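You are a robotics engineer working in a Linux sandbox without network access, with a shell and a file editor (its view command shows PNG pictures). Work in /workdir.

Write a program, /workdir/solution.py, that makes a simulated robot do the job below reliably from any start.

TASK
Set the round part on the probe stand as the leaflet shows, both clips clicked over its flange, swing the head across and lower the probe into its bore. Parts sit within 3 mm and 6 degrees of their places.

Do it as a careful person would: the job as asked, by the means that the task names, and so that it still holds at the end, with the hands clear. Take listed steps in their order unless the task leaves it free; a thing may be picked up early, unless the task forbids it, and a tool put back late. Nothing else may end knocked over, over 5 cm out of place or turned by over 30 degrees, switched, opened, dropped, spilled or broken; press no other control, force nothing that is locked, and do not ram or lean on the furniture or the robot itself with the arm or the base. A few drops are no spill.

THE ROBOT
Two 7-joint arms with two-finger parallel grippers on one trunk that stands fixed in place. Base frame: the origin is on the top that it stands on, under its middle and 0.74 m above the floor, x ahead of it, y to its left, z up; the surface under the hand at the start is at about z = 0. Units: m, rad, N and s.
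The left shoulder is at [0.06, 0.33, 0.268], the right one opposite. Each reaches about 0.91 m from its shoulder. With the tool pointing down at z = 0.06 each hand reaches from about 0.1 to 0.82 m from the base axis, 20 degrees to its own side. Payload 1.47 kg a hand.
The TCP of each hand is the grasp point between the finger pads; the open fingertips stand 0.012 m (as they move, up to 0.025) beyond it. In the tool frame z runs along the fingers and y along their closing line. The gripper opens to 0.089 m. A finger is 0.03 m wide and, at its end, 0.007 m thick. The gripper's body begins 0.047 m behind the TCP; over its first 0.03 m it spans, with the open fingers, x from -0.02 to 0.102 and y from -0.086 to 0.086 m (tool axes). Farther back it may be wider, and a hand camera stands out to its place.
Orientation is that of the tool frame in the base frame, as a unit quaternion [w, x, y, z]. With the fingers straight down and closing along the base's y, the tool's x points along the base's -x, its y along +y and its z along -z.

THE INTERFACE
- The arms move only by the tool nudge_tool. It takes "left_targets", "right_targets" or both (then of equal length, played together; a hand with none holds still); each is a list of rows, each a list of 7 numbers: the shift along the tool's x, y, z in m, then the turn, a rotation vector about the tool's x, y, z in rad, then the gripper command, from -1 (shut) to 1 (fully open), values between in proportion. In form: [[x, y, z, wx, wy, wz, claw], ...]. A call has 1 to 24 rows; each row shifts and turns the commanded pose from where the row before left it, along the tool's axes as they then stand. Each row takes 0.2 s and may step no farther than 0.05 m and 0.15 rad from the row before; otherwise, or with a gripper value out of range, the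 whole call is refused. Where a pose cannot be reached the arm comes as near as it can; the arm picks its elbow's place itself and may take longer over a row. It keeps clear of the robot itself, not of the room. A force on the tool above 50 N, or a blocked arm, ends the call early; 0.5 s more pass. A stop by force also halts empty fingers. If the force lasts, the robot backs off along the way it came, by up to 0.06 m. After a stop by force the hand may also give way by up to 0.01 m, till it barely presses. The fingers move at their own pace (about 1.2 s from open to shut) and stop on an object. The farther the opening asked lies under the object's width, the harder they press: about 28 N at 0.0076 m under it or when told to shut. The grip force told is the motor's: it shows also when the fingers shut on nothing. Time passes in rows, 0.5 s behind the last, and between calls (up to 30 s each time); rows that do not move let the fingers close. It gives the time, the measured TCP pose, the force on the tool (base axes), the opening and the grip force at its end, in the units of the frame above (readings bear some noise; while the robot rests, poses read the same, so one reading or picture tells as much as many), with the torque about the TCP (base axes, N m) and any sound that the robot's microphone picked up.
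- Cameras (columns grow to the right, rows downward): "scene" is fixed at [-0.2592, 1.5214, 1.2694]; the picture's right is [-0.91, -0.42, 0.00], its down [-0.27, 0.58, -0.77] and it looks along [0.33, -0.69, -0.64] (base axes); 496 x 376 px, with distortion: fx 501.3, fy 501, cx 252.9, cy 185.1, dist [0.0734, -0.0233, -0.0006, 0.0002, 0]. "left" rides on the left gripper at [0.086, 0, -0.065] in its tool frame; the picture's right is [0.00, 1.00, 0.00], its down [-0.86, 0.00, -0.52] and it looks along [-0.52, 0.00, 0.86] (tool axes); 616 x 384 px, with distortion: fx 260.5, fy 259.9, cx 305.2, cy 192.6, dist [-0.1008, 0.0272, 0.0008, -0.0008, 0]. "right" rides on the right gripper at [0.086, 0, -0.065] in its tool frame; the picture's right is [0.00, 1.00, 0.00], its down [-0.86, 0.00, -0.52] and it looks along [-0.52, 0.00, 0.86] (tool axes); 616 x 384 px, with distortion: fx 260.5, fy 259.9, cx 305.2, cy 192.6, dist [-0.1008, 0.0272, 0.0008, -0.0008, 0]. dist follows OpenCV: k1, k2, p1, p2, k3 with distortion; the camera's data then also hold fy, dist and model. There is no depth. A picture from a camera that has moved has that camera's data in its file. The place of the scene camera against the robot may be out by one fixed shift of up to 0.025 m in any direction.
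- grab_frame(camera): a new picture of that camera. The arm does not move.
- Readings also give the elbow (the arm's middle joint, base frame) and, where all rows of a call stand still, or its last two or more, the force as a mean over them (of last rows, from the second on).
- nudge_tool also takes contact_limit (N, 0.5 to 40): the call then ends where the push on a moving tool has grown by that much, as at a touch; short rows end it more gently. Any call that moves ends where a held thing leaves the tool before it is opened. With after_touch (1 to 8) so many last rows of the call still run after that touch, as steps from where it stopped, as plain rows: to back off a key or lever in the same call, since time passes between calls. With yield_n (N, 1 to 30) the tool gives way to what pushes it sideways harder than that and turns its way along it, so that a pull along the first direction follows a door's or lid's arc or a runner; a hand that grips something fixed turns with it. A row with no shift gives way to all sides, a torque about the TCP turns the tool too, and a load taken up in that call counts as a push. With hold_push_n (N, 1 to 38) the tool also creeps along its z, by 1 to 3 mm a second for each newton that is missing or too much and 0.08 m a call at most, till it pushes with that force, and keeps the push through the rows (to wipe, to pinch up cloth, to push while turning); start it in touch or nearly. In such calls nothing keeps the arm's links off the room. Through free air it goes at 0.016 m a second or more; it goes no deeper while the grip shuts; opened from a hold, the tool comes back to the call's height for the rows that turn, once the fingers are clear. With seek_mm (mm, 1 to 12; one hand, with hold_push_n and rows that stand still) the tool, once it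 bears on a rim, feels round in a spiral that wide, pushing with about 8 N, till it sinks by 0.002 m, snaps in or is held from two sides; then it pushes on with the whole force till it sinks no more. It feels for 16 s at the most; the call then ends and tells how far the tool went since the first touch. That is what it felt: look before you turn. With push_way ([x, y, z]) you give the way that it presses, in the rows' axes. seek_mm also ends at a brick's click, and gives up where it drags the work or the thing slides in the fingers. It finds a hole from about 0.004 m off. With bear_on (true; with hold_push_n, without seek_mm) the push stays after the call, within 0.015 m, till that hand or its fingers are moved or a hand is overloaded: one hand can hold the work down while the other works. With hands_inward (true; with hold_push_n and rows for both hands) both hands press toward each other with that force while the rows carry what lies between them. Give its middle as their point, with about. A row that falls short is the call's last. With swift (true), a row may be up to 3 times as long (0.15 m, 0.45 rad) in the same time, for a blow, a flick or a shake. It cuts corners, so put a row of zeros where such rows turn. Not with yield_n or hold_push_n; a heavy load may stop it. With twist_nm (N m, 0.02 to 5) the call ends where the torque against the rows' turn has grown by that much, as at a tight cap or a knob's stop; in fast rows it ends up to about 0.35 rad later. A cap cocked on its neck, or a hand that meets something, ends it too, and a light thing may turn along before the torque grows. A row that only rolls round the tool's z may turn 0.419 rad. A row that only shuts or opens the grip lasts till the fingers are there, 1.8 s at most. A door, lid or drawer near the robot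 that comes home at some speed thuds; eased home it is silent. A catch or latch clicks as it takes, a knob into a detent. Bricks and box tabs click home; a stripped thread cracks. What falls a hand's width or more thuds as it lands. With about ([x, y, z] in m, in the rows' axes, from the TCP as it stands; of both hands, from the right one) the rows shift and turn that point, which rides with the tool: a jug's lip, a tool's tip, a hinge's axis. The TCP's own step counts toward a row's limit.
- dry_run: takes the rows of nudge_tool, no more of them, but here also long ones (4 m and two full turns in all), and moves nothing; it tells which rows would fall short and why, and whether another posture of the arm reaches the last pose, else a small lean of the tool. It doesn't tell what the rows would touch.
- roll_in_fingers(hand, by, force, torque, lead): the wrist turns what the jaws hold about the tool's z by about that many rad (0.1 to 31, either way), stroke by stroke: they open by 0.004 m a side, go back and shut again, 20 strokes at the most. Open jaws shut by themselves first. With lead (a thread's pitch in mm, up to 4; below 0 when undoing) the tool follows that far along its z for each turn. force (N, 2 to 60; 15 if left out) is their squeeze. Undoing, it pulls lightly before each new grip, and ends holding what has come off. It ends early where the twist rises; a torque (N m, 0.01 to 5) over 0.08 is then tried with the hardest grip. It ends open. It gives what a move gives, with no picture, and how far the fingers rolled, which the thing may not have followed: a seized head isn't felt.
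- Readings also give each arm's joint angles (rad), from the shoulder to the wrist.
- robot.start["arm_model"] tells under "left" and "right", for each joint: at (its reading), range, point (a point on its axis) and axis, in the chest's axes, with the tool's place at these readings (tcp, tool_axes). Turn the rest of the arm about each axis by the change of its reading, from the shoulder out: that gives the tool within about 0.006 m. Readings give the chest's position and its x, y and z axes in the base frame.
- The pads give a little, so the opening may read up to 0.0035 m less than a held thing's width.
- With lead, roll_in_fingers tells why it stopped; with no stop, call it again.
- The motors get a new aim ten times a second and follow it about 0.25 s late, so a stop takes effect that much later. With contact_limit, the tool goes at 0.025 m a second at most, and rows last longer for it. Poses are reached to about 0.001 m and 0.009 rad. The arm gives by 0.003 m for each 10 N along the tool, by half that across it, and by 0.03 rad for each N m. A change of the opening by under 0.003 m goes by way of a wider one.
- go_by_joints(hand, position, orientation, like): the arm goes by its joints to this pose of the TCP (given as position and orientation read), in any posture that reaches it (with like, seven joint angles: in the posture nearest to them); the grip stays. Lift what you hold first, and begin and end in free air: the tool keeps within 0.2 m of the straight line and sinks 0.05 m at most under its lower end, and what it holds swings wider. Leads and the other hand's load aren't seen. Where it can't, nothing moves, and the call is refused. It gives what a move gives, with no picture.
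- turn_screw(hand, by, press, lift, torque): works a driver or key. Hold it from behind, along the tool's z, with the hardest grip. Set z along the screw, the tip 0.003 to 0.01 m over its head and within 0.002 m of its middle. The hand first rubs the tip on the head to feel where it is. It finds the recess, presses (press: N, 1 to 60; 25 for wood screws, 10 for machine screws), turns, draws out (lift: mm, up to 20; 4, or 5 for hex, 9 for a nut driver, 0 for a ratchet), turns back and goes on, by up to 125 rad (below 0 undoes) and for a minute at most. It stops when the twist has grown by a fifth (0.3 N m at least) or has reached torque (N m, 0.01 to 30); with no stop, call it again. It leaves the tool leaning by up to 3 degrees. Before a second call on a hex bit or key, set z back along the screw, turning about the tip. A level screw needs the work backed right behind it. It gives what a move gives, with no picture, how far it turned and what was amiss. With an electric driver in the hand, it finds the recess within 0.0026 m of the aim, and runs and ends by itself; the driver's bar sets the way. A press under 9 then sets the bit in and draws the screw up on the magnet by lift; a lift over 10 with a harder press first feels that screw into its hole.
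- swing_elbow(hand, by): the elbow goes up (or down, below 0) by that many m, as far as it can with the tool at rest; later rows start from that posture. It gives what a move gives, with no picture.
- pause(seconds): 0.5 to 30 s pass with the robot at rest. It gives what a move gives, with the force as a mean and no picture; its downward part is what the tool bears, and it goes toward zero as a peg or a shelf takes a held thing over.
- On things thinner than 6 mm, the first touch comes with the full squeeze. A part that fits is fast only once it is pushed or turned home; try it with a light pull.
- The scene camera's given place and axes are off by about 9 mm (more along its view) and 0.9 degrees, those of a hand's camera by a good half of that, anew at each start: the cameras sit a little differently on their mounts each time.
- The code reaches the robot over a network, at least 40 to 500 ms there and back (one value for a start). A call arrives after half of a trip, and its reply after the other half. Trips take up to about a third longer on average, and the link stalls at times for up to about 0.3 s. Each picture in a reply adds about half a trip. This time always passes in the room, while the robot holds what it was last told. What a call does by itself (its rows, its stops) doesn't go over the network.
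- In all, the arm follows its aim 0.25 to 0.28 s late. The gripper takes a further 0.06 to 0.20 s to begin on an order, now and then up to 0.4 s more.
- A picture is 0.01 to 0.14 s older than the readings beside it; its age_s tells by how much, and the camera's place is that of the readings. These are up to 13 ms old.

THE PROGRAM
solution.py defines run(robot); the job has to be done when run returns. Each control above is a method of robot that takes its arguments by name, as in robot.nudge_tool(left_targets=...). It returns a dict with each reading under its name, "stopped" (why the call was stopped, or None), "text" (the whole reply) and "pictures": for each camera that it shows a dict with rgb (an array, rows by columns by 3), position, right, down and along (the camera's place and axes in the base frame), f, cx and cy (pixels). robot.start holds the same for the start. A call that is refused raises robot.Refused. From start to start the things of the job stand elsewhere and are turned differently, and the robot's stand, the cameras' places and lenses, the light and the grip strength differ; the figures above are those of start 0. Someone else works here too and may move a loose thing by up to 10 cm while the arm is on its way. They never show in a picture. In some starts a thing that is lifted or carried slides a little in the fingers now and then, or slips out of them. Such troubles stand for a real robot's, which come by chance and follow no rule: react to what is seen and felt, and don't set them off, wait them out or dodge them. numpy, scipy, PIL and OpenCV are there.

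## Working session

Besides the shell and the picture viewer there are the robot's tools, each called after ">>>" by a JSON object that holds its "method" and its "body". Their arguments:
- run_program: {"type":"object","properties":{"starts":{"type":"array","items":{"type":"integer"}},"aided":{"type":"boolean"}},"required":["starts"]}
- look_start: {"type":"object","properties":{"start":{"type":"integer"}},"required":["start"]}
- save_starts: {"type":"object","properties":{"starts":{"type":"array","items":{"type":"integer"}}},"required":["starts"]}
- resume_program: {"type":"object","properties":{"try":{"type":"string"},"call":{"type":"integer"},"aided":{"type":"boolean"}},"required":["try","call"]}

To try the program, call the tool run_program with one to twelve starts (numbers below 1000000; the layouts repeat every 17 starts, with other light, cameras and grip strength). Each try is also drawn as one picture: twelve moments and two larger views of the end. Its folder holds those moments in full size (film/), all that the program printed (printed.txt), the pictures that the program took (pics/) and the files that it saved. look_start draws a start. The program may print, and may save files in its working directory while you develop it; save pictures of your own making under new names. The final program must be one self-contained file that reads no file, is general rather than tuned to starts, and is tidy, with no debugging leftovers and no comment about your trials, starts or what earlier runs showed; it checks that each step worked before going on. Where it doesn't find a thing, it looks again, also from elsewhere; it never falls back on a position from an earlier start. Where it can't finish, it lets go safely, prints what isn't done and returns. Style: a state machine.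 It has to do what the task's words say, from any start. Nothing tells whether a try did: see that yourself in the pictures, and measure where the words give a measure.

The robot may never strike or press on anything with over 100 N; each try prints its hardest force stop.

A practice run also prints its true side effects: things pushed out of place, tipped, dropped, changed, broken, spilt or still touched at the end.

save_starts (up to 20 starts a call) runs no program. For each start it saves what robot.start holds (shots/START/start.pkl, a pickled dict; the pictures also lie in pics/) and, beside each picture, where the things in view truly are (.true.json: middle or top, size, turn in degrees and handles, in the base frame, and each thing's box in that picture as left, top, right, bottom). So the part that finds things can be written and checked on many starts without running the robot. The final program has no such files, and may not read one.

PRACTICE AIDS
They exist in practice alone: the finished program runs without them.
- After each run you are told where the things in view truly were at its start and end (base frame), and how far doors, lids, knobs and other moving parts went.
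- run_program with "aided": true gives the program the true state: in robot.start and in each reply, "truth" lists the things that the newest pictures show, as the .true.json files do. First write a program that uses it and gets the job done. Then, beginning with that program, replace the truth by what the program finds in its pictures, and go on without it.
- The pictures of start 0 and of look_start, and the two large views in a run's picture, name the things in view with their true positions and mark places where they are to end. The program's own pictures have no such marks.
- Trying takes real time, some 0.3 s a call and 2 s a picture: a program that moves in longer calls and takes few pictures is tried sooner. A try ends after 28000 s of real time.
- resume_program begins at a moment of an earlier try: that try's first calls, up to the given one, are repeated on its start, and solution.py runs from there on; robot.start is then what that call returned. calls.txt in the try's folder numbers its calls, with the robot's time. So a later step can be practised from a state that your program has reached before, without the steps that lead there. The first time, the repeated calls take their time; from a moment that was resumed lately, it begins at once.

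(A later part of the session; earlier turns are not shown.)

>>> {"method": "run_program", "body": {"starts": [138,139,140,141,142,143,144,145,146,147,148,149], "aided": false}}

```text
start 138: the program ran to its end; ended at 1078 s after 604 calls; force stops 0; side effects: none; picture: runs/049_start138/film.png
truly, at the start (base frame, m): glass insert middle [0.136, 0.204, 0.007], turned -99.0 degrees; round part middle [0.36, 0.503, 0.012], turned 99.0 degrees; centring pin middle [0.169, 0.31, 0.019], turned 12.0 degrees; centring pin middle [0.387, 0.225, 0.019], turned -104.0 degrees; centring pin middle [0.365, 0.064, 0.019], turned -96.0 degrees; stage clip middle [0.172, 0.401, 0.007], turned 133.0 degrees; stage clip middle [0.401, 0.148, 0.007], turned -169.0 degrees; datum ball middle [0.166, 0.604, 0.031], turned 90.0 degrees; datum ball middle [0.22, 0.604, 0.031], turned 90.0 degrees; inspection pallet middle [0.159, 0.785, 0.037], turned -90.0 degrees; leaflet middle [0.393, 0.785, 0.133], turned -90.0 degrees; blue mandrel middle [0.112, 0.604, 0.025], turned 90.0 degrees; leaflet middle [0.581, 0.202, 0.133], turned -79.0 degrees; pin holder middle [0.269, 0.14, 0.01], turned -90.0 degrees; datum ball middle [0.166, 0.55, 0.031], turned 90.0 degrees; clear window ring middle [0.436, -0.129, 0.004], turned 90.0 degrees
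truly, at the end (base frame, m): glass insert middle [0.264, 0.318, 0.042], turned -108.0 degrees; round part middle [0.265, 0.317, 0.061], turned -154.0 degrees; centring pin middle [0.239, 0.343, 0.047], turned 33.0 degrees; centring pin middle [0.3, 0.318, 0.047], turned -105.0 degrees; centring pin middle [0.239, 0.293, 0.047], turned -65.0 degrees; stage clip middle [0.264, 0.358, 0.052], turned 0.0 degrees; stage clip middle [0.264, 0.278, 0.052], turned 180.0 degrees; small probe head middle [0.304, 0.303, 0.15], slid to 0.05 (shut 0.0, open 0.05); swivel column middle [0.386, 0.318, 0.118], turned to 89.8 degrees (shut 0.0, open 90.0); mandrel holder middle [0.139, 0.577, 0.01], turned -90.0 degrees; blue mandrel middle [0.058, 0.55, 0.025], turned 90.0 degrees; blue mandrel middle [0.058, 0.604, 0.025], turned 90.0 degrees; pin holder middle [0.269, 0.14, 0.01], turned -90.0 degrees; carrying knob middle [-0.01, 0.618, 0.02], turned 90.0 degrees; carrying knob middle [-0.01, 0.68, 0.02], turned 90.0 degrees; leaflet middle [0.393, 0.785, 0.133], turned -90.0 degrees
truly, parts that move: swivel column turns from 0 (shut) to 90 (open) degrees: 0 at the start, 0 to 90 on the way, 89.8 at the end; small probe head slides from 0 (shut) to 50 (open) mm: 0 at the start, 0 to 50 on the way, 50 at the end
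done: the part is clipped to the stand and the probe is in its bore

start 139: the program ran to its end; ended at 1863 s after 840 calls; force stops 0; side effects: none; picture: runs/049_start139/film.png
truly, at the start (base frame, m): glass insert middle [0.205, 0.534, 0.007], turned -24.0 degrees; round part middle [0.109, 0.432, 0.012], turned -171.0 degrees; centring pin middle [0.175, 0.312, 0.019], turned -8.0 degrees; centring pin middle [0.386, 0.234, 0.019], turned -78.0 degrees; centring pin middle [0.312, 0.126, 0.019], turned -60.0 degrees; stage clip middle [0.175, 0.244, 0.007], turned 59.0 degrees; stage clip middle [0.139, 0.164, 0.007], turned 51.0 degrees; blue mandrel middle [0.058, 0.704, 0.025], turned 90.0 degrees; blue mandrel middle [0.112, 0.704, 0.025], turned 90.0 degrees; clear window ring middle [0.436, -0.029, 0.004], turned 90.0 degrees; blue mandrel middle [0.058, 0.65, 0.025], turned 90.0 degrees; datum ball middle [0.166, 0.704, 0.031], turned 90.0 degrees; carrying knob middle [-0.01, 0.718, 0.02], turned 90.0 degrees; blue mandrel middle [0.112, 0.65, 0.025], turned 90.0 degrees; carrying knob middle [-0.01, 0.78, 0.02], turned 90.0 degrees; datum ball middle [0.166, 0.65, 0.031], turned 90.0 degrees
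truly, at the end (base frame, m): glass insert middle [0.265, 0.418, 0.042], turned 7.0 degrees; round part middle [0.265, 0.418, 0.061], turned 72.0 degrees; centring pin middle [0.3, 0.418, 0.047], turned 136.0 degrees; centring pin middle [0.239, 0.444, 0.047], turned -91.0 degrees; centring pin middle [0.239, 0.392, 0.047], turned 26.0 degrees; stage clip middle [0.264, 0.459, 0.052], turned 0.0 degrees; stage clip middle [0.01, 0.262, 0.016], turned -92.0 degrees; pin holder middle [0.269, 0.24, 0.01], turned -90.0 degrees; blue bezel middle [0.276, -0.012, 0.004], turned -90.0 degrees; swivel column middle [0.386, 0.418, 0.118], turned to 0.0 degrees (shut 0.0, open 90.0); clear window ring middle [0.436, -0.029, 0.004], turned 90.0 degrees; small probe head middle [0.37, 0.5, 0.2], slid to 0.0 (shut 0.0, open 0.05); blue mandrel middle [0.112, 0.65, 0.025], turned 90.0 degrees
truly, parts that move: small probe head slides from 0 (shut) to 50 (open) mm: 0 at the start, 0 to 0 on the way, 0 at the end; swivel column turns from 0 (shut) to 90 (open) degrees: 0 at the start, 0 to 0 on the way, 0 at the end
setback: the fingers did not close on the round part
setback: the arm stopped on its way (stopped (left hand): the held thing left the tool; the commanded pose is now the measured one)
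setback: the hand is caught, or has lost its load
setback: the fingers touched something on their way to the clip
setback: the fingers cannot get at the clip
not done: setting the right clip, swinging the head across, lowering the probe

start 140: the program ran to its end; ended at 988 s after 559 calls; force stops 0; side effects: none; picture: runs/049_start140/film.png
truly, at the start (base frame, m): glass insert middle [0.092, 0.66, 0.007], turned 59.0 degrees; round part middle [0.118, 0.519, 0.012], turned -26.0 degrees; centring pin middle [0.285, 0.243, 0.019], turned 30.0 degrees; centring pin middle [0.232, 0.607, 0.019], turned -133.0 degrees; centring pin middle [0.343, 0.246, 0.019], turned 81.0 degrees; stage clip middle [0.166, 0.419, 0.007], turned 115.0 degrees; stage clip middle [0.408, 0.371, 0.007], turned -109.0 degrees; leaflet middle [0.623, -0.115, 0.133], turned -90.0 degrees; clear window ring middle [0.436, 0.071, 0.004], turned 90.0 degrees; blue mandrel middle [0.058, 0.75, 0.025], turned 90.0 degrees; blue mandrel middle [0.112, 0.75, 0.025], turned 90.0 degrees; lamp housing middle [0.292, -0.115, 0.037], turned -90.0 degrees; blue mandrel middle [0.058, 0.804, 0.025], turned 90.0 degrees; datum ball middle [0.166, 0.75, 0.031], turned 90.0 degrees; blue mandrel middle [0.112, 0.804, 0.025], turned 90.0 degrees; blue bezel middle [0.276, 0.088, 0.004], turned -90.0 degrees
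truly, at the end (base frame, m): glass insert middle [0.264, 0.518, 0.042], turned -107.0 degrees; round part middle [0.265, 0.519, 0.061], turned 98.0 degrees; centring pin middle [0.238, 0.543, 0.047], turned -48.0 degrees; centring pin middle [0.3, 0.518, 0.047], turned 122.0 degrees; centring pin middle [0.238, 0.493, 0.047], turned -41.0 degrees; stage clip middle [0.264, 0.478, 0.052], turned -180.0 degrees; stage clip middle [0.263, 0.559, 0.052], turned -2.0 degrees; small probe head middle [0.304, 0.503, 0.15], slid to 0.05 (shut 0.0, open 0.05); swivel column middle [0.386, 0.518, 0.118], turned to 89.6 degrees (shut 0.0, open 90.0); pin holder middle [0.269, 0.34, 0.01], turned -90.0 degrees; datum ball middle [0.166, 0.75, 0.031], turned 90.0 degrees; blue mandrel middle [0.112, 0.75, 0.025], turned 90.0 degrees; datum ball middle [0.22, 0.804, 0.031], turned 90.0 degrees; leaflet middle [0.584, 0.422, 0.133], turned -97.0 degrees; datum ball middle [0.166, 0.804, 0.031], turned 90.0 degrees; mandrel holder middle [0.139, 0.777, 0.01], turned -90.0 degrees
truly, parts that move: small probe head slides from 0 (shut) to 50 (open) mm: 0 at the start, 0 to 50 on the way, 50 at the end; swivel column turns from 0 (shut) to 90 (open) degrees: 0 at the start, 0 to 90 on the way, 89.6 at the end
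setback: the round part does not sit as it should
done: the part is clipped to the stand and the probe is in its bore

start 141: the simulator could not run this start; take another

start 142: the program ran to its end; ended at 1350 s after 702 calls; force stops 0; side effects: none; picture: runs/049_start142/film.png
truly, at the start (base frame, m): glass insert middle [0.172, 0.484, 0.007], turned 33.0 degrees; round part middle [0.354, 0.5, 0.012], turned 59.0 degrees; centring pin middle [0.28, 0.265, 0.019], turned -64.0 degrees; centring pin middle [0.314, 0.045, 0.019], turned 74.0 degrees; centring pin middle [0.38, 0.193, 0.019], turned -103.0 degrees; stage clip middle [0.067, 0.25, 0.01], turned -113.0 degrees; stage clip middle [0.393, 0.267, 0.007], turned 23.0 degrees; small probe head middle [0.37, 0.45, 0.2], slid to 0.0 (shut 0.0, open 0.05); leaflet middle [0.623, -0.265, 0.133], turned -90.0 degrees; swivel column middle [0.386, 0.368, 0.118], turned to 0.0 degrees (shut 0.0, open 90.0); clear window ring middle [0.436, -0.079, 0.004], turned 90.0 degrees; leaflet middle [0.596, 0.263, 0.133], turned -87.0 degrees; datum ball middle [0.22, 0.654, 0.031], turned 90.0 degrees; pin holder middle [0.269, 0.19, 0.01], turned -90.0 degrees; mandrel holder middle [0.139, 0.627, 0.01], turned -90.0 degrees; blue bezel middle [0.276, -0.062, 0.004], turned -90.0 degrees
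truly, at the end (base frame, m): glass insert middle [0.264, 0.368, 0.042], turned -44.0 degrees; round part middle [0.264, 0.367, 0.061], turned -45.0 degrees; centring pin middle [0.3, 0.368, 0.047], turned -120.0 degrees; centring pin middle [0.239, 0.342, 0.047], turned 145.0 degrees; centring pin middle [0.239, 0.393, 0.047], turned 101.0 degrees; stage clip middle [0.264, 0.328, 0.052], turned -180.0 degrees; stage clip middle [0.264, 0.408, 0.052], turned 0.0 degrees; small probe head middle [0.304, 0.352, 0.15], slid to 0.05 (shut 0.0, open 0.05); swivel column middle [0.386, 0.368, 0.118], turned to 90.0 degrees (shut 0.0, open 90.0); mandrel holder middle [0.139, 0.627, 0.01], turned -90.0 degrees; pin holder middle [0.269, 0.19, 0.01], turned -90.0 degrees
truly, parts that move: small probe head slides from 0 (shut) to 50 (open) mm: 0 at the start, 0 to 50 on the way, 50 at the end; swivel column turns from 0 (shut) to 90 (open) degrees: 0 at the start, 0 to 90 on the way, 90 at the end
setback: the round part has been moved
setback: the fingers touched something on their way to the clip
done: the part is clipped to the stand and the probe is in its bore

start 143: the simulator could not run this start; take another

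start 144: the program ran to its end; ended at 1309 s after 583 calls; force stops 0; side effects: none; picture: runs/049_start144/film.png
truly, at the start (base frame, m): glass insert middle [0.379, 0.482, 0.007], turned 31.0 degrees; round part middle [0.168, 0.769, 0.012], turned -67.0 degrees; centring pin middle [0.238, 0.523, 0.012], turned -69.0 degrees; centring pin middle [0.309, 0.311, 0.019], turned 180.0 degrees; centring pin middle [0.272, 0.348, 0.006], turned 166.0 degrees; stage clip middle [0.244, 0.33, 0.007], turned -178.0 degrees; stage clip middle [0.154, 0.651, 0.007], turned -67.0 degrees; blue mandrel middle [0.058, 0.85, 0.025], turned 90.0 degrees; blue mandrel middle [0.112, 0.85, 0.025], turned 90.0 degrees; datum ball middle [0.166, 0.85, 0.031], turned 90.0 degrees; leaflet middle [0.623, -0.015, 0.133], turned -90.0 degrees; blue mandrel middle [0.058, 0.904, 0.025], turned 90.0 degrees; blue mandrel middle [0.112, 0.904, 0.025], turned 90.0 degrees; mandrel holder middle [0.139, 0.877, 0.01], turned -90.0 degrees; datum ball middle [0.166, 0.904, 0.031], turned 90.0 degrees; small probe head middle [0.37, 0.7, 0.2], slid to 0.0 (shut 0.0, open 0.05)
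truly, at the end (base frame, m): glass insert middle [0.265, 0.618, 0.042], turned -7.0 degrees; round part middle [0.264, 0.618, 0.061], turned 34.0 degrees; centring pin middle [0.239, 0.592, 0.047], turned 3.0 degrees; centring pin middle [0.3, 0.618, 0.047], turned -40.0 degrees; stage clip middle [0.264, 0.659, 0.052], turned -1.0 degrees; stage clip middle [0.212, 0.459, 0.018], turned -143.0 degrees; pin holder middle [0.269, 0.44, 0.01], turned -90.0 degrees; swivel column middle [0.386, 0.618, 0.118], turned to 0.0 degrees (shut 0.0, open 90.0); small probe head middle [0.37, 0.7, 0.2], slid to 0.0 (shut 0.0, open 0.05); blue bezel middle [0.276, 0.188, 0.004], turned -90.0 degrees; leaflet middle [0.565, 0.466, 0.133], turned -96.0 degrees; clear window ring middle [0.436, 0.171, 0.004], turned 90.0 degrees; datum ball middle [0.166, 0.85, 0.031], turned 90.0 degrees; blue mandrel middle [0.112, 0.85, 0.025], turned 90.0 degrees; blue mandrel middle [0.058, 0.85, 0.025], turned 90.0 degrees; mandrel holder middle [0.139, 0.877, 0.01], turned -90.0 degrees
truly, parts that move: small probe head slides from 0 (shut) to 50 (open) mm: 0 at the start, 0 to 0 on the way, 0 at the end; swivel column turns from 0 (shut) to 90 (open) degrees: 0 at the start, 0 to 0 on the way, 0 at the end
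setback: the arm stopped on its way (stopped (left hand): the held thing left the tool; the commanded pose is now the measured one)
setback: the fingers cannot get at the clip
setback: the fingers cannot get at the clip
setback: the fingers cannot get at the clip
setback: the fingers cannot get at the clip
setback: the fingers cannot get at the clip
not done: setting the right clip, swinging the head across, lowering the probe

start 145: the program ran to its end; ended at 992 s after 573 calls; force stops 0; side effects: none; picture: runs/049_start145/film.png
truly, at the start (base frame, m): glass insert middle [0.332, 0.699, 0.007], turned 154.0 degrees; round part middle [0.118, 0.499, 0.012], turned 167.0 degrees; centring pin middle [0.24, 0.425, 0.019], turned 40.0 degrees; centring pin middle [0.193, 0.333, 0.019], turned -72.0 degrees; centring pin middle [0.389, 0.38, 0.019], turned 106.0 degrees; stage clip middle [0.403, 0.42, 0.007], turned 63.0 degrees; stage clip middle [0.197, 0.257, 0.007], turned -84.0 degrees; clear window ring middle [0.436, 0.071, 0.004], turned 90.0 degrees; blue mandrel middle [0.058, 0.75, 0.025], turned 90.0 degrees; blue mandrel middle [0.112, 0.75, 0.025], turned 90.0 degrees; blue mandrel middle [0.058, 0.804, 0.025], turned 90.0 degrees; datum ball middle [0.166, 0.75, 0.031], turned 90.0 degrees; blue mandrel middle [0.112, 0.804, 0.025], turned 90.0 degrees; datum ball middle [0.166, 0.804, 0.031], turned 90.0 degrees; carrying knob middle [-0.01, 0.818, 0.02], turned 90.0 degrees; mandrel holder middle [0.139, 0.777, 0.01], turned -90.0 degrees
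truly, at the end (base frame, m): glass insert middle [0.264, 0.517, 0.042], turned 45.0 degrees; round part middle [0.264, 0.518, 0.061], turned -166.0 degrees; centring pin middle [0.299, 0.518, 0.047], turned 125.0 degrees; centring pin middle [0.239, 0.492, 0.047], turned 16.0 degrees; centring pin middle [0.238, 0.544, 0.047], turned -107.0 degrees; stage clip middle [0.264, 0.559, 0.052], turned -1.0 degrees; stage clip middle [0.264, 0.477, 0.052], turned 179.0 degrees; small probe head middle [0.304, 0.502, 0.15], slid to 0.05 (shut 0.0, open 0.05); swivel column middle [0.386, 0.518, 0.118], turned to 90.0 degrees (shut 0.0, open 90.0); datum ball middle [0.166, 0.75, 0.031], turned 90.0 degrees; blue mandrel middle [0.112, 0.75, 0.025], turned 90.0 degrees; blue mandrel middle [0.058, 0.75, 0.025], turned 90.0 degrees; datum ball middle [0.166, 0.804, 0.031], turned 90.0 degrees; mandrel holder middle [0.139, 0.777, 0.01], turned -90.0 degrees; datum ball middle [0.22, 0.804, 0.031], turned 90.0 degrees; pin holder middle [0.28, 0.32, 0.01], turned -82.0 degrees
truly, parts that move: small probe head slides from 0 (shut) to 50 (open) mm: 0 at the start, 0 to 50 on the way, 50 at the end; swivel column turns from 0 (shut) to 90 (open) degrees: 0 at the start, 0 to 90 on the way, 90 at the end
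setback: the round part does not sit as it should
setback: the round part does not sit as it should
done: the part is clipped to the stand and the probe is in its bore

start 146: the program ran to its end; ended at 942 s after 519 calls; force stops 0; side effects: none; picture: runs/049_start146/film.png
truly, at the start (base frame, m): glass insert middle [0.318, 0.694, 0.007], turned -121.0 degrees; round part middle [0.152, 0.658, 0.012], turned 6.0 degrees; centring pin middle [0.252, 0.266, 0.006], turned -8.0 degrees; centring pin middle [0.146, 0.481, 0.019], turned 26.0 degrees; centring pin middle [0.32, 0.235, 0.019], turned 79.0 degrees; stage clip middle [0.373, 0.257, 0.007], turned 52.0 degrees; stage clip middle [0.205, 0.387, 0.007], turned 177.0 degrees; clear window ring middle [0.436, 0.071, 0.004], turned 90.0 degrees; blue mandrel middle [0.058, 0.75, 0.025], turned 90.0 degrees; blue mandrel middle [0.112, 0.75, 0.025], turned 90.0 degrees; blue mandrel middle [0.058, 0.804, 0.025], turned 90.0 degrees; datum ball middle [0.166, 0.75, 0.031], turned 90.0 degrees; blue mandrel middle [0.112, 0.804, 0.025], turned 90.0 degrees; blue bezel middle [0.276, 0.088, 0.004], turned -90.0 degrees; datum ball middle [0.166, 0.804, 0.031], turned 90.0 degrees; carrying knob middle [-0.01, 0.818, 0.02], turned 90.0 degrees
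truly, at the end (base frame, m): glass insert middle [0.264, 0.519, 0.042], turned 158.0 degrees; round part middle [0.264, 0.519, 0.061], turned -120.0 degrees; centring pin middle [0.239, 0.493, 0.047], turned -123.0 degrees; centring pin middle [0.239, 0.544, 0.047], turned -140.0 degrees; centring pin middle [0.3, 0.519, 0.047], turned 39.0 degrees; stage clip middle [0.264, 0.478, 0.052], turned -179.0 degrees; stage clip middle [0.264, 0.559, 0.052], turned 1.0 degrees; small probe head middle [0.304, 0.503, 0.15], slid to 0.05 (shut 0.0, open 0.05); swivel column middle [0.386, 0.518, 0.118], turned to 89.7 degrees (shut 0.0, open 90.0); datum ball middle [0.166, 0.75, 0.031], turned 90.0 degrees; blue mandrel middle [0.112, 0.75, 0.025], turned 90.0 degrees; blue mandrel middle [0.058, 0.75, 0.025], turned 90.0 degrees; pin holder middle [0.273, 0.349, 0.01], turned -97.0 degrees; mandrel holder middle [0.139, 0.777, 0.01], turned -90.0 degrees; datum ball middle [0.166, 0.804, 0.031], turned 90.0 degrees; datum ball middle [0.22, 0.804, 0.031], turned 90.0 degrees
truly, parts that move: small probe head slides from 0 (shut) to 50 (open) mm: 0 at the start, 0 to 50 on the way, 50 at the end; swivel column turns from 0 (shut) to 90 (open) degrees: 0 at the start, 0 to 90 on the way, 89.7 at the end
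done: the part is clipped to the stand and the probe is in its bore

start 147: the simulator could not run this start; take another

start 148: the program ran to its end; ended at 1150 s after 643 calls; force stops 0; side effects: none; picture: runs/049_start148/film.png
truly, at the start (base frame, m): glass insert middle [0.219, 0.529, 0.007], turned 157.0 degrees; round part middle [0.077, 0.488, 0.012], turned -31.0 degrees; centring pin middle [0.237, 0.14, 0.019], turned 132.0 degrees; centring pin middle [0.141, 0.211, 0.019], turned -44.0 degrees; centring pin middle [0.477, 0.352, 0.019], turned 106.0 degrees; stage clip middle [0.145, 0.457, 0.01], turned -26.0 degrees; stage clip middle [0.187, 0.274, 0.007], turned -176.0 degrees; blue mandrel middle [0.058, 0.704, 0.025], turned 90.0 degrees; blue mandrel middle [0.112, 0.704, 0.025], turned 90.0 degrees; clear window ring middle [0.436, -0.029, 0.004], turned 90.0 degrees; blue mandrel middle [0.058, 0.65, 0.025], turned 90.0 degrees; datum ball middle [0.166, 0.704, 0.031], turned 90.0 degrees; carrying knob middle [-0.01, 0.718, 0.02], turned 90.0 degrees; blue mandrel middle [0.112, 0.65, 0.025], turned 90.0 degrees; carrying knob middle [-0.01, 0.78, 0.02], turned 90.0 degrees; datum ball middle [0.166, 0.65, 0.031], turned 90.0 degrees
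truly, at the end (base frame, m): glass insert middle [0.264, 0.418, 0.042], turned 114.0 degrees; round part middle [0.263, 0.418, 0.061], turned 13.0 degrees; centring pin middle [0.238, 0.393, 0.047], turned 121.0 degrees; centring pin middle [0.238, 0.444, 0.047], turned -50.0 degrees; centring pin middle [0.3, 0.417, 0.047], turned 55.0 degrees; stage clip middle [0.264, 0.459, 0.052], turned -2.0 degrees; stage clip middle [0.264, 0.377, 0.052], turned -179.0 degrees; small probe head middle [0.304, 0.402, 0.15], slid to 0.05 (shut 0.0, open 0.05); swivel column middle [0.386, 0.418, 0.118], turned to 90.0 degrees (shut 0.0, open 90.0); pin holder middle [0.269, 0.24, 0.01], turned -90.0 degrees; mandrel holder middle [0.139, 0.677, 0.01], turned -90.0 degrees; leaflet middle [0.614, 0.332, 0.133], turned -89.0 degrees
truly, parts that move: small probe head slides from 0 (shut) to 50 (open) mm: 0 at the start, 0 to 50 on the way, 50 at the end; swivel column turns from 0 (shut) to 90 (open) degrees: 0 at the start, 0 to 90 on the way, 90 at the end
setback: the left clip does not sit as it should
done: the part is clipped to the stand and the probe is in its bore

start 149: the simulator could not run this start; take another
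```

```bash
cd /workdir; for s in 139 144; do echo == $s; cat runs/049_start$s/printed.txt; ls runs/049_start$s; ls runs/049_start$s/pics | wc -l; done; cat src/j_job.py
```

```text
== 139
setback: the fingers did not close on the round part
setback: the arm stopped on its way (stopped (left hand): the held thing left the tool; the commanded pose is now the measured one)
setback: the hand is caught, or has lost its load
setback: the fingers touched something on their way to the clip
setback: the fingers cannot get at the clip
not done: setting the right clip, swinging the head across, lowering the probe
calls.txt
film
film.png
pics
printed.txt
solution.py
322
== 144
setback: the arm stopped on its way (stopped (left hand): the held thing left the tool; the commanded pose is now the measured one)
setback: the fingers cannot get at the clip
setback: the fingers cannot get at the clip
setback: the fingers cannot get at the clip
setback: the fingers cannot get at the clip
setback: the fingers cannot get at the clip
not done: setting the right clip, swinging the head across, lowering the probe
calls.txt
film
film.png
pics
printed.txt
solution.py
294


# ---------------------------------------------------------------- the job

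class Job:
    """The state machine: each state is a method that returns the next one."""

    LOOSE = (GLASS, PIN, PART, CLIP)
    PATIENCE = 10           # setbacks that one step may take
    STUBBORN = 5            # troubles after which a thing in its seat is taken out and set anew

    def __init__(self, robot):
        self.arm, self.other_arm = Arm(robot, "left"), Arm(robot, "right")
        self.world = World(self.arm.kinematics.base)
        self.pilot = Pilot(self.arm, self.world)
        self.lookout = Lookout(robot, self.pilot)
        self.fitter = Fitter(self.pilot, self.lookout)
        self.stand = self.head = None
        self.seats, self.setbacks = [], 0
        self.spots = {}         # for each kind, the places where a missing thing is still to be looked for
        self.decoys = []        # things that did not bear a closer look
        self.is_reviewed = self.is_done = False
        self.seat = self.target = self.transfer = self.origin = self.missing = None

    def run(self):
        state = self.get_ready
        while state:
            try:
                state = state()
            except Setback as setback:
                print(f"setback: {setback}")
                self.setbacks += 1
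                state = self.recover if self.setbacks < self.PATIENCE + 4 else None
        self.report()

    def report(self):
        if self.is_done:
            print("done: the part is clipped to the stand and the probe is in its bore")
            return
        left = [] if self.stand else ["finding the stand", "setting and clipping the part"]
        left += [f"setting {seat.name}" for seat in self.seats if not seat.thing]
        left += [] if self.stand and abs(self.head_state()[0] - ACROSS) < 2 * DEG else ["swinging the head across"]
        print("not done: " + ", ".join(left + ["lowering the probe"]))

    # ------------------------------------------------------------ what is known

    def loose(self, *kinds):
        seated = [seat.thing for seat in self.seats]
        return [thing for thing in self.world.things if thing.kind in kinds and thing not in seated]

    def blockers(self):
        """The loose things that lie where the next one is to go."""
        return [thing for thing in self.loose(*self.LOOSE) if thing.overlaps(Thing(self.seat.kind, self.seat.pose))]

    def head_pose(self, angle, lowered=0.0):
        return self.stand.pose @ COLUMN @ turn(2, angle) @ shift(0, 0, -lowered)

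    def head_state(self):
        """How far the head is swung, and how far lowered."""
        state = difference(self.head_pose(0), self.head.pose)
        return state[5], -state[2]

    def sightings(self, kind, pictures, centre, radius, is_sought):
        """The things of a kind that pictures show within a circle, but for those in their seats and for decoys."""
        known = [thing.pose for thing in self.loose(kind) if length((thing.middle - centre)[:2]) < radius]
        found = find(kind, pictures, centre, radius, known)
        if is_sought and not kind.anchor and not any(thing.is_sure for thing in found):
            found = find(kind, pictures, centre, radius, [thing.pose for thing in found], anyhow=True)
        return [thing for thing in found if thing.middle[2] < Clutter.KIT_HEIGHT
                and not any(seat.kind is kind and seat.thing and thing.overlaps(seat.thing) for seat in self.seats)
                and (thing.is_sure or all(length(thing.middle - decoy.middle) > 0.03 for decoy in self.decoys))]

    def take_stock(self, pictures, centre, radius, kinds=LOOSE, sought=None):
        """Bring the known things up to date with what new pictures show within a circle; returns those seen."""
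        seen = []
        for kind in kinds:
            count = kind.count - sum(seat.kind is kind and seat.thing is not None for seat in self.seats)
            found, kept = self.sightings(kind, pictures, centre, radius, kind is sought) if count else [], []
            for old in self.loose(kind):
                self.world.things.remove(old)
                same = [thing for thing in found if length(thing.middle - old.middle) < 0.02]
                if same:
                    same[0].troubles = old.troubles
                elif not is_gone(old, pictures):
                    kept.append(old)
            self.world.things += sorted(found + kept, key=lambda t: -t.quality)[:count]
            seen += found
        self.world.update_clutter(pictures)
        return [thing for thing in seen if thing in self.world.things]

    def lose(self, thing, place):
        """Forget where a thing is; it will be looked for near a place first."""
        self.world.things = self.world.altered([thing]).things
        self.spots[thing.kind] = [place * [1, 1, 0], *self.sweep(place)]

    def sweep(self, place):
        """Spots all over the table, a little different each time, those near a place first."""
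        offset = self.pilot.random.uniform(-0.05, 0.05, 3) * [1, 1, 0]
        spots = lattice(range(-20, 600, 190), range(-120, 900, 190), [0]) + offset
        return sorted(spots, key=lambda spot: length(spot - place))

    def steady(self, thing, pictures):
        """A peg that is down in a hole stands upright in it, which tells its place better than pictures do."""
        holes = [hole for holder in self.loose(HOLDER) for hole in holes_of(holder, thing.kind)] + self.seats
        for hole in holes if thing.kind.anchor and thing.is_upright else ():
            off = thing.pose[:3, 3] - hole.pose[:3, 3]
            if hole.kind is thing.kind and length(off[:2]) < 7 * MM and abs(off[2]) < 2.5 * MM:
                upright = shift(hole.pose[:3, 3]) @ turn(2, heading(thing.pose[:3, 0]))
                thing.pose = fit(thing.kind, upright, pictures, play=np.diag([MM, MM, 0, 0, 0, 6 * DEG]))

    def as_seen_in(self, seat, pictures):
        seen = rated(seat.kind, seat.pose, pictures)
        self.steady(seen, pictures)
        return seen

    def sits(self, thing, seat, leeway=1.0):
        """Whether close-ups show a thing in its seat; if it shows near it, its pose is corrected."""
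        points, pictures = apply(seat.pose, seat.kind.shape.core[::3]), []
        for count in (3, 2):
            pictures += self.lookout.look_round(points, count, without=[thing], earlier=pictures)
            seen = self.as_seen_in(seat, pictures)
            if seen.quality > 0.4 and seat.is_met_by(seen.pose, leeway):
                return True
        if seen.quality > 0.35:
            thing.pose = seen.pose
        return False

    # ------------------------------------------------------------ states: looking

    def get_ready(self):
        """Raise both hands and park the one that is not needed."""
        for arm in (self.other_arm, self.arm):
            arm.slide(shift(0, 0, 0.38 - arm.pose[2, 3]) @ arm.pose, 0.045)
        kinematics = self.other_arm.kinematics
        options = kinematics.postures(shift(0.25, -0.62, 0.4) @ turn(2, 1.5) @ turn(1, np.pi))
        costs = 0.1 * np.abs(options - self.other_arm.joints).sum(1) - 3 * kinematics.frames(options)[:, 2, 2, 3]
        self.other_arm.jump(options[costs.argmin()])
        return self.find_stand

    def find_stand(self):
        """Look over the table from above, then round the stage, which also shows how the camera sits on its mount."""
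        far = [self.lookout.look(np.array([[x, y, 0.3]]), 0.14, lean=0, yaw=0)
               for x, y in ((0.14, 0.72), (0.25, 0.48), (0.16, 0.12), (0.4, 0.2))]
        self.lookout.camera.learn_table(far)
        found = find(STAND, far, np.array([0.25, 0.4, 0]), 0.5)
        if not found:
            raise Setback("the stand is not to be seen")
        stand = Thing(STAND, found[0].pose)
        head = Thing(HEAD, stand.pose @ COLUMN)
        self.world.things[2:] = [stand, head]
        self.world.update_clutter(far)
        near = self.lookout.look_round(apply(stand.pose, rings((45, 42, 6))), 4, 0.19)
        stand.pose = calibrated(stand.pose, near, far)
        head.pose = stand.pose @ COLUMN
        self.stand, self.head, self.seats = stand, head, leaflet(stand.pose)
        self.world.clutter = Clutter()
        self.world.update_clutter(far + near)
        pictures = far + near + [
            self.lookout.look(apply(stand.pose, lattice([80, 150], [100, 160], [10])), 0.28, lean=45 * DEG),
            self.lookout.look(apply(stand.pose, lattice([80, 170], [-90, -200], [10])), 0.3, lean=20 * DEG)]
        self.take_stock(pictures, apply(stand.pose, [0, -0.08, 0]), 0.36, (HOLDER, *self.LOOSE))
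        return self.choose

    def choose(self):
        """The leaflet's next step, and a thing for it; one that lies in the seat already comes first."""
        self.seat = next((seat for seat in self.seats if seat.thing is None), None)
        if self.seat is None:
            return self.swing if self.is_reviewed else self.review
        things = self.blockers() or self.loose(self.seat.kind)
        if not things:
            self.missing = self.seat.kind
            return self.search
        self.target = min(things, key=lambda thing: thing.troubles - 0.5 * thing.is_upright - 0.3 * thing.quality
                          - 20 * (length(thing.middle - self.seat.pose[:3, 3]) < 0.035))
        return self.inspect_holder if self.target.kind.anchor and not self.target.is_upright else self.inspect

    def search(self):
        """Look for a missing thing at the next spot where it may be."""
        kind = self.missing
        if not self.spots.setdefault(kind, self.sweep(self.stand.middle)):
            del self.spots[kind]
            self.setbacks += 3
            raise Setback(f"no {kind.name} is to be seen")
        spot = self.spots[kind].pop(0)
        with contextlib.suppress(NoWay):
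            self.take_stock(self.lookout.look_round(spot + rings((70, 10, 6)), 3, 0.26), spot, 0.17, sought=kind)
        return self.choose

    def inspect_holder(self):
        """A thing that lies may have to be stood up in the holder, so its holes must be known well."""
        for holder in self.loose(HOLDER):
            pictures = self.lookout.look_round(apply(holder.pose, rings((45, 20, 6))), 3, 0.2, without=[holder])
            play = np.diag([4 * MM, 4 * MM, 0, 0, 0, 4 * DEG])
            seen = rated(HOLDER, fit(HOLDER, holder.pose, pictures, (8, 5), play), pictures)
            if seen.quality > 0.4:
                holder.pose = seen.pose
            else:
                self.take_stock(pictures, holder.middle, 0.14, (HOLDER,))
        return self.inspect

    def inspect(self):
        """Close-ups of the chosen thing and its neighbours."""
        thing, kind, was_sure, pictures = self.target, self.target.kind, self.target.is_sure, []
        thing.troubles += 1
        for count in (3, 2):
            points = apply(thing.pose, kind.shape.core[::3])
            pictures += self.lookout.look_round(points, count, without=[thing], earlier=pictures)
            seen = [other for other in self.take_stock(pictures, thing.middle, 0.07, sought=kind) if other.kind is kind]
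            if seen:
                self.target = min(seen, key=lambda other: length(other.middle - thing.middle) - 0.1 * other.is_sure)
                thing = self.target
                if thing.quality > kind.sure + 0.12 and length(thing.middle - points.mean(0)) < 0.035:
                    break
            elif thing not in self.world.things:
                break
        if seen and thing.is_sure:
            self.steady(thing, pictures)
            return self.plan
        if was_sure:
            self.lose(thing, thing.middle)
            raise Setback(f"the {kind.name} is not where it was")
        self.world.things = self.world.altered([thing]).things
        self.decoys.append(thing)
        return self.choose

    # ------------------------------------------------------------ states: setting a thing

    def pilot_with(self, angle):
        """A pilot for the world as it would be with the head swung to an angle."""
        return Pilot(self.arm, self.world.altered([self.head], [Thing(HEAD, self.head_pose(angle))]))

    def transfer_by(self, pilot):
        """The best move for the chosen thing; one that is not yet due is only taken out of the way."""
        thing = self.target
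        seat = next(seat for seat in self.seats if seat.kind is thing.kind and not seat.thing)
        is_due = seat is self.seat and all(other is thing for other in self.blockers())
        for play in (4 * MM, 2.5 * MM):
            planner = Planner(pilot, thing, seat, play)
            transfer = planner.best() if is_due else planner.detour()
            if transfer:
                return transfer
        return None

    def plan(self):
        """Find a hold that gets the thing on, unless it is in its seat or nearly so."""
        thing, seat = self.target, self.seat
        if thing.kind is seat.kind and thing.troubles < self.STUBBORN and (self.fitter.has_clicked or not seat.clicks):
            if seat.is_met_by(thing.pose):
                return self.check
            if seat.is_near(thing.pose):
                return self.adjust
        self.transfer = self.transfer_by(self.pilot)
        return self.pick if self.transfer else self.make_room

    def make_room(self):
        """The fingers cannot get at the thing: see whether they can with the head elsewhere, or else can push it."""
        thing, now = self.target, self.head_state()[0]
        self.setbacks += 1
        if self.setbacks >= self.PATIENCE:
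            raise Setback(f"the fingers cannot get at the {thing.kind.name}")
        may_hinder = now > ASIDE / 2 or length((thing.middle - self.head.middle)[:2]) < 0.16
        angles = [angle for angle in (PARKED, ASIDE, FAR_ASIDE) if may_hinder and abs(angle - now) > 10 * DEG]
        for angle in angles:
            if self.transfer_by(self.pilot_with(angle)):
                self.turn_head(angle)
                return self.inspect
        for angle in () if thing.kind.anchor and thing.is_upright else (now, *angles):
            push = Pushes(self.pilot_with(angle), thing).best()
            if push:
                if angle != now:
                    self.turn_head(angle)
                self.fitter.shove(thing, *push)
                return self.inspect
        return self.clear_neighbour

    def clear_neighbour(self):
        """Go on with a thing that lies next to the one that the fingers cannot get at."""
        neighbours = {other: length(other.middle - self.target.middle) for other in self.loose(*self.LOOSE)}
        neighbours = {other: gap + 0.03 * other.troubles for other, gap in neighbours.items() if 0 < gap < 0.08}
        if not neighbours:
            raise Setback(f"the fingers cannot get at the {self.target.kind.name}")
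        self.target = min(neighbours, key=neighbours.get)
        return self.inspect

    def pick(self):
        thing = self.target
        height = apply(thing.pose, thing.kind.shape.vertices)[:, 2].min()
        is_in_hole = thing.is_upright and height > 4 * MM
        self.origin = Seat("its place", thing.kind, thing.pose, PEG_LENGTH * is_in_hole, any_spin=False)
        self.fitter.pick(thing, self.transfer.pick)
        return self.put

    def put(self):
        thing, goal = self.target, self.transfer.goal
        self.fitter.put(goal, self.transfer.put)
        if goal is self.seat:
            thing.troubles = 0
            return self.check
        self.setbacks += 0.5
        is_due = thing.kind is self.seat.kind and not self.blockers()
        return self.inspect if is_due and self.setbacks < self.PATIENCE else self.recover

    def adjust(self):
        """Turn or shift a thing the last bit into its seat."""
        thing, seat = self.target, self.seat
        seat.leeway += 0.15
        way = motion(np.linspace(0, 1, 13)[:, None] * difference(thing.pose, seat.nearest(thing.pose)))
        self.fitter.lead(thing, thing.kind.waists[0], thing.pose @ way, 3 * MM, seat.clicks)
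        return self.check

    def check(self):
        """See that the thing sits as the leaflet shows."""
        thing, seat = self.target, self.seat
        if seat.clicks and not self.fitter.has_clicked:
            raise Setback(f"{seat.name} has sprung out again")
        if not self.sits(thing, seat):
            raise Setback(f"{seat.name} does not sit as it should")
        thing.pose, seat.thing, self.setbacks = seat.pose, thing, 0
        self.world.snags.clear()
        self.fitter.attempt = None
        return self.choose if self.head_state()[0] < ASIDE / 2 else self.park

    def review(self):
        """Before the head comes across, see that the later steps have not shifted what the earlier ones set."""
        pictures = self.lookout.look_round(apply(self.stand.pose, rings((45, 80, 6))), 4, 0.17)
        self.is_reviewed = True
        for seat in self.seats[1:]:
            seen = self.as_seen_in(seat, pictures)
            is_met = seat.is_met_by(seen.pose, 1.3) if seen.quality > 0.25 else self.sits(seat.thing, seat, 1.3)
            has_sprung = seat.clicks and not self.fitter.has_clicked
            if has_sprung or not is_met:
                seat.thing.troubles, seat.thing = self.STUBBORN * has_sprung, None
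        return self.choose

    # ------------------------------------------------------------ states: the head

    def see_head(self):
        knob = apply(self.head.pose, KNOB.vertices[32::8])
        seen = find_head(self.head_pose(0), self.lookout.look_round(knob, 2, 0.2, without=[self.head]))
        if seen.quality < 0.4:
            raise Setback("the head is not to be made out")
        self.head.pose = seen.pose

    def lead_head(self, way):
        self.fitter.lead(self.head, KNOB, np.array(way), 0.012)

    def turn_head(self, angle):
        """Swing the head by its knob; at either end it is led against its stop."""
        self.see_head()
        start, lowered = self.head_state()
        beyond = {PARKED: -0.5 * DEG, ACROSS: 1.5 * DEG}.get(angle, 0)
        self.lead_head([self.head_pose(a, lowered) for a in np.linspace(start, angle + beyond, 25)])
        if abs(self.head_state()[0] - angle) > 3 * DEG:
            raise Setback("the head does not swing all the way")

    def park(self):
        self.turn_head(PARKED)
        return self.choose

    def swing(self):
        if abs(self.head_state()[0] - ACROSS) > 1.5 * DEG:
            self.turn_head(ACROSS)
        return self.lower

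    def lower(self):
        """Push the head down the column to its stop, which brings the probe into the bore."""
        self.see_head()
        angle, lowered = self.head_state()
        if abs(angle - ACROSS) > 2 * DEG:
            raise Setback("the probe is not over the bore")
        self.head.pose = self.head_pose(ACROSS, lowered)
        self.lead_head([self.head_pose(ACROSS, z) for z in np.linspace(lowered, STROKE + 4 * MM, 25)])
        return self.finish

    def finish(self):
        """With the hand clear, see that the head has stayed across and down."""
        self.see_head()
        angle, lowered = self.head_state()
        if abs(angle - ACROSS) > 2 * DEG or lowered < STROKE - 4 * MM:
            raise Setback("the head is not across and down")
        self.is_done = True
        return None

    # ------------------------------------------------------------ states: after a setback

    def recover(self):
        """Get the hand empty and clear, and go on from what is then known."""
        fitter = self.fitter
        if fitter.attempt:
            self.world.snags.append(fitter.attempt.grip)
        is_lost = fitter.thing and not fitter.has_hold
        if is_lost:
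            self.lose(fitter.thing, fitter.held_pose[:3, 3])
            self.missing, fitter.thing = fitter.thing.kind, None
            self.arm.grip(fitter.width + 4 * MM)
        if fitter.thing:
            self.put_back()
        elif fitter.access:
            fitter.let_go()
        fitter.attempt = None
        if self.setbacks >= self.PATIENCE:
            return None
        return self.search if is_lost else self.choose if self.stand else self.find_stand

    def put_back(self):
        """Return the held thing to where it was taken from, or else set it down where the hand is."""
        fitter = self.fitter
        if fitter.access:
            fitter.withdraw()
        try:
            fitter.put(self.origin, self.transfer.pick)
        except NoWay:
            self.lose(fitter.thing, fitter.held_pose[:3, 3])
            fitter.set_down()


def run(robot):
    Job(robot).run()
```

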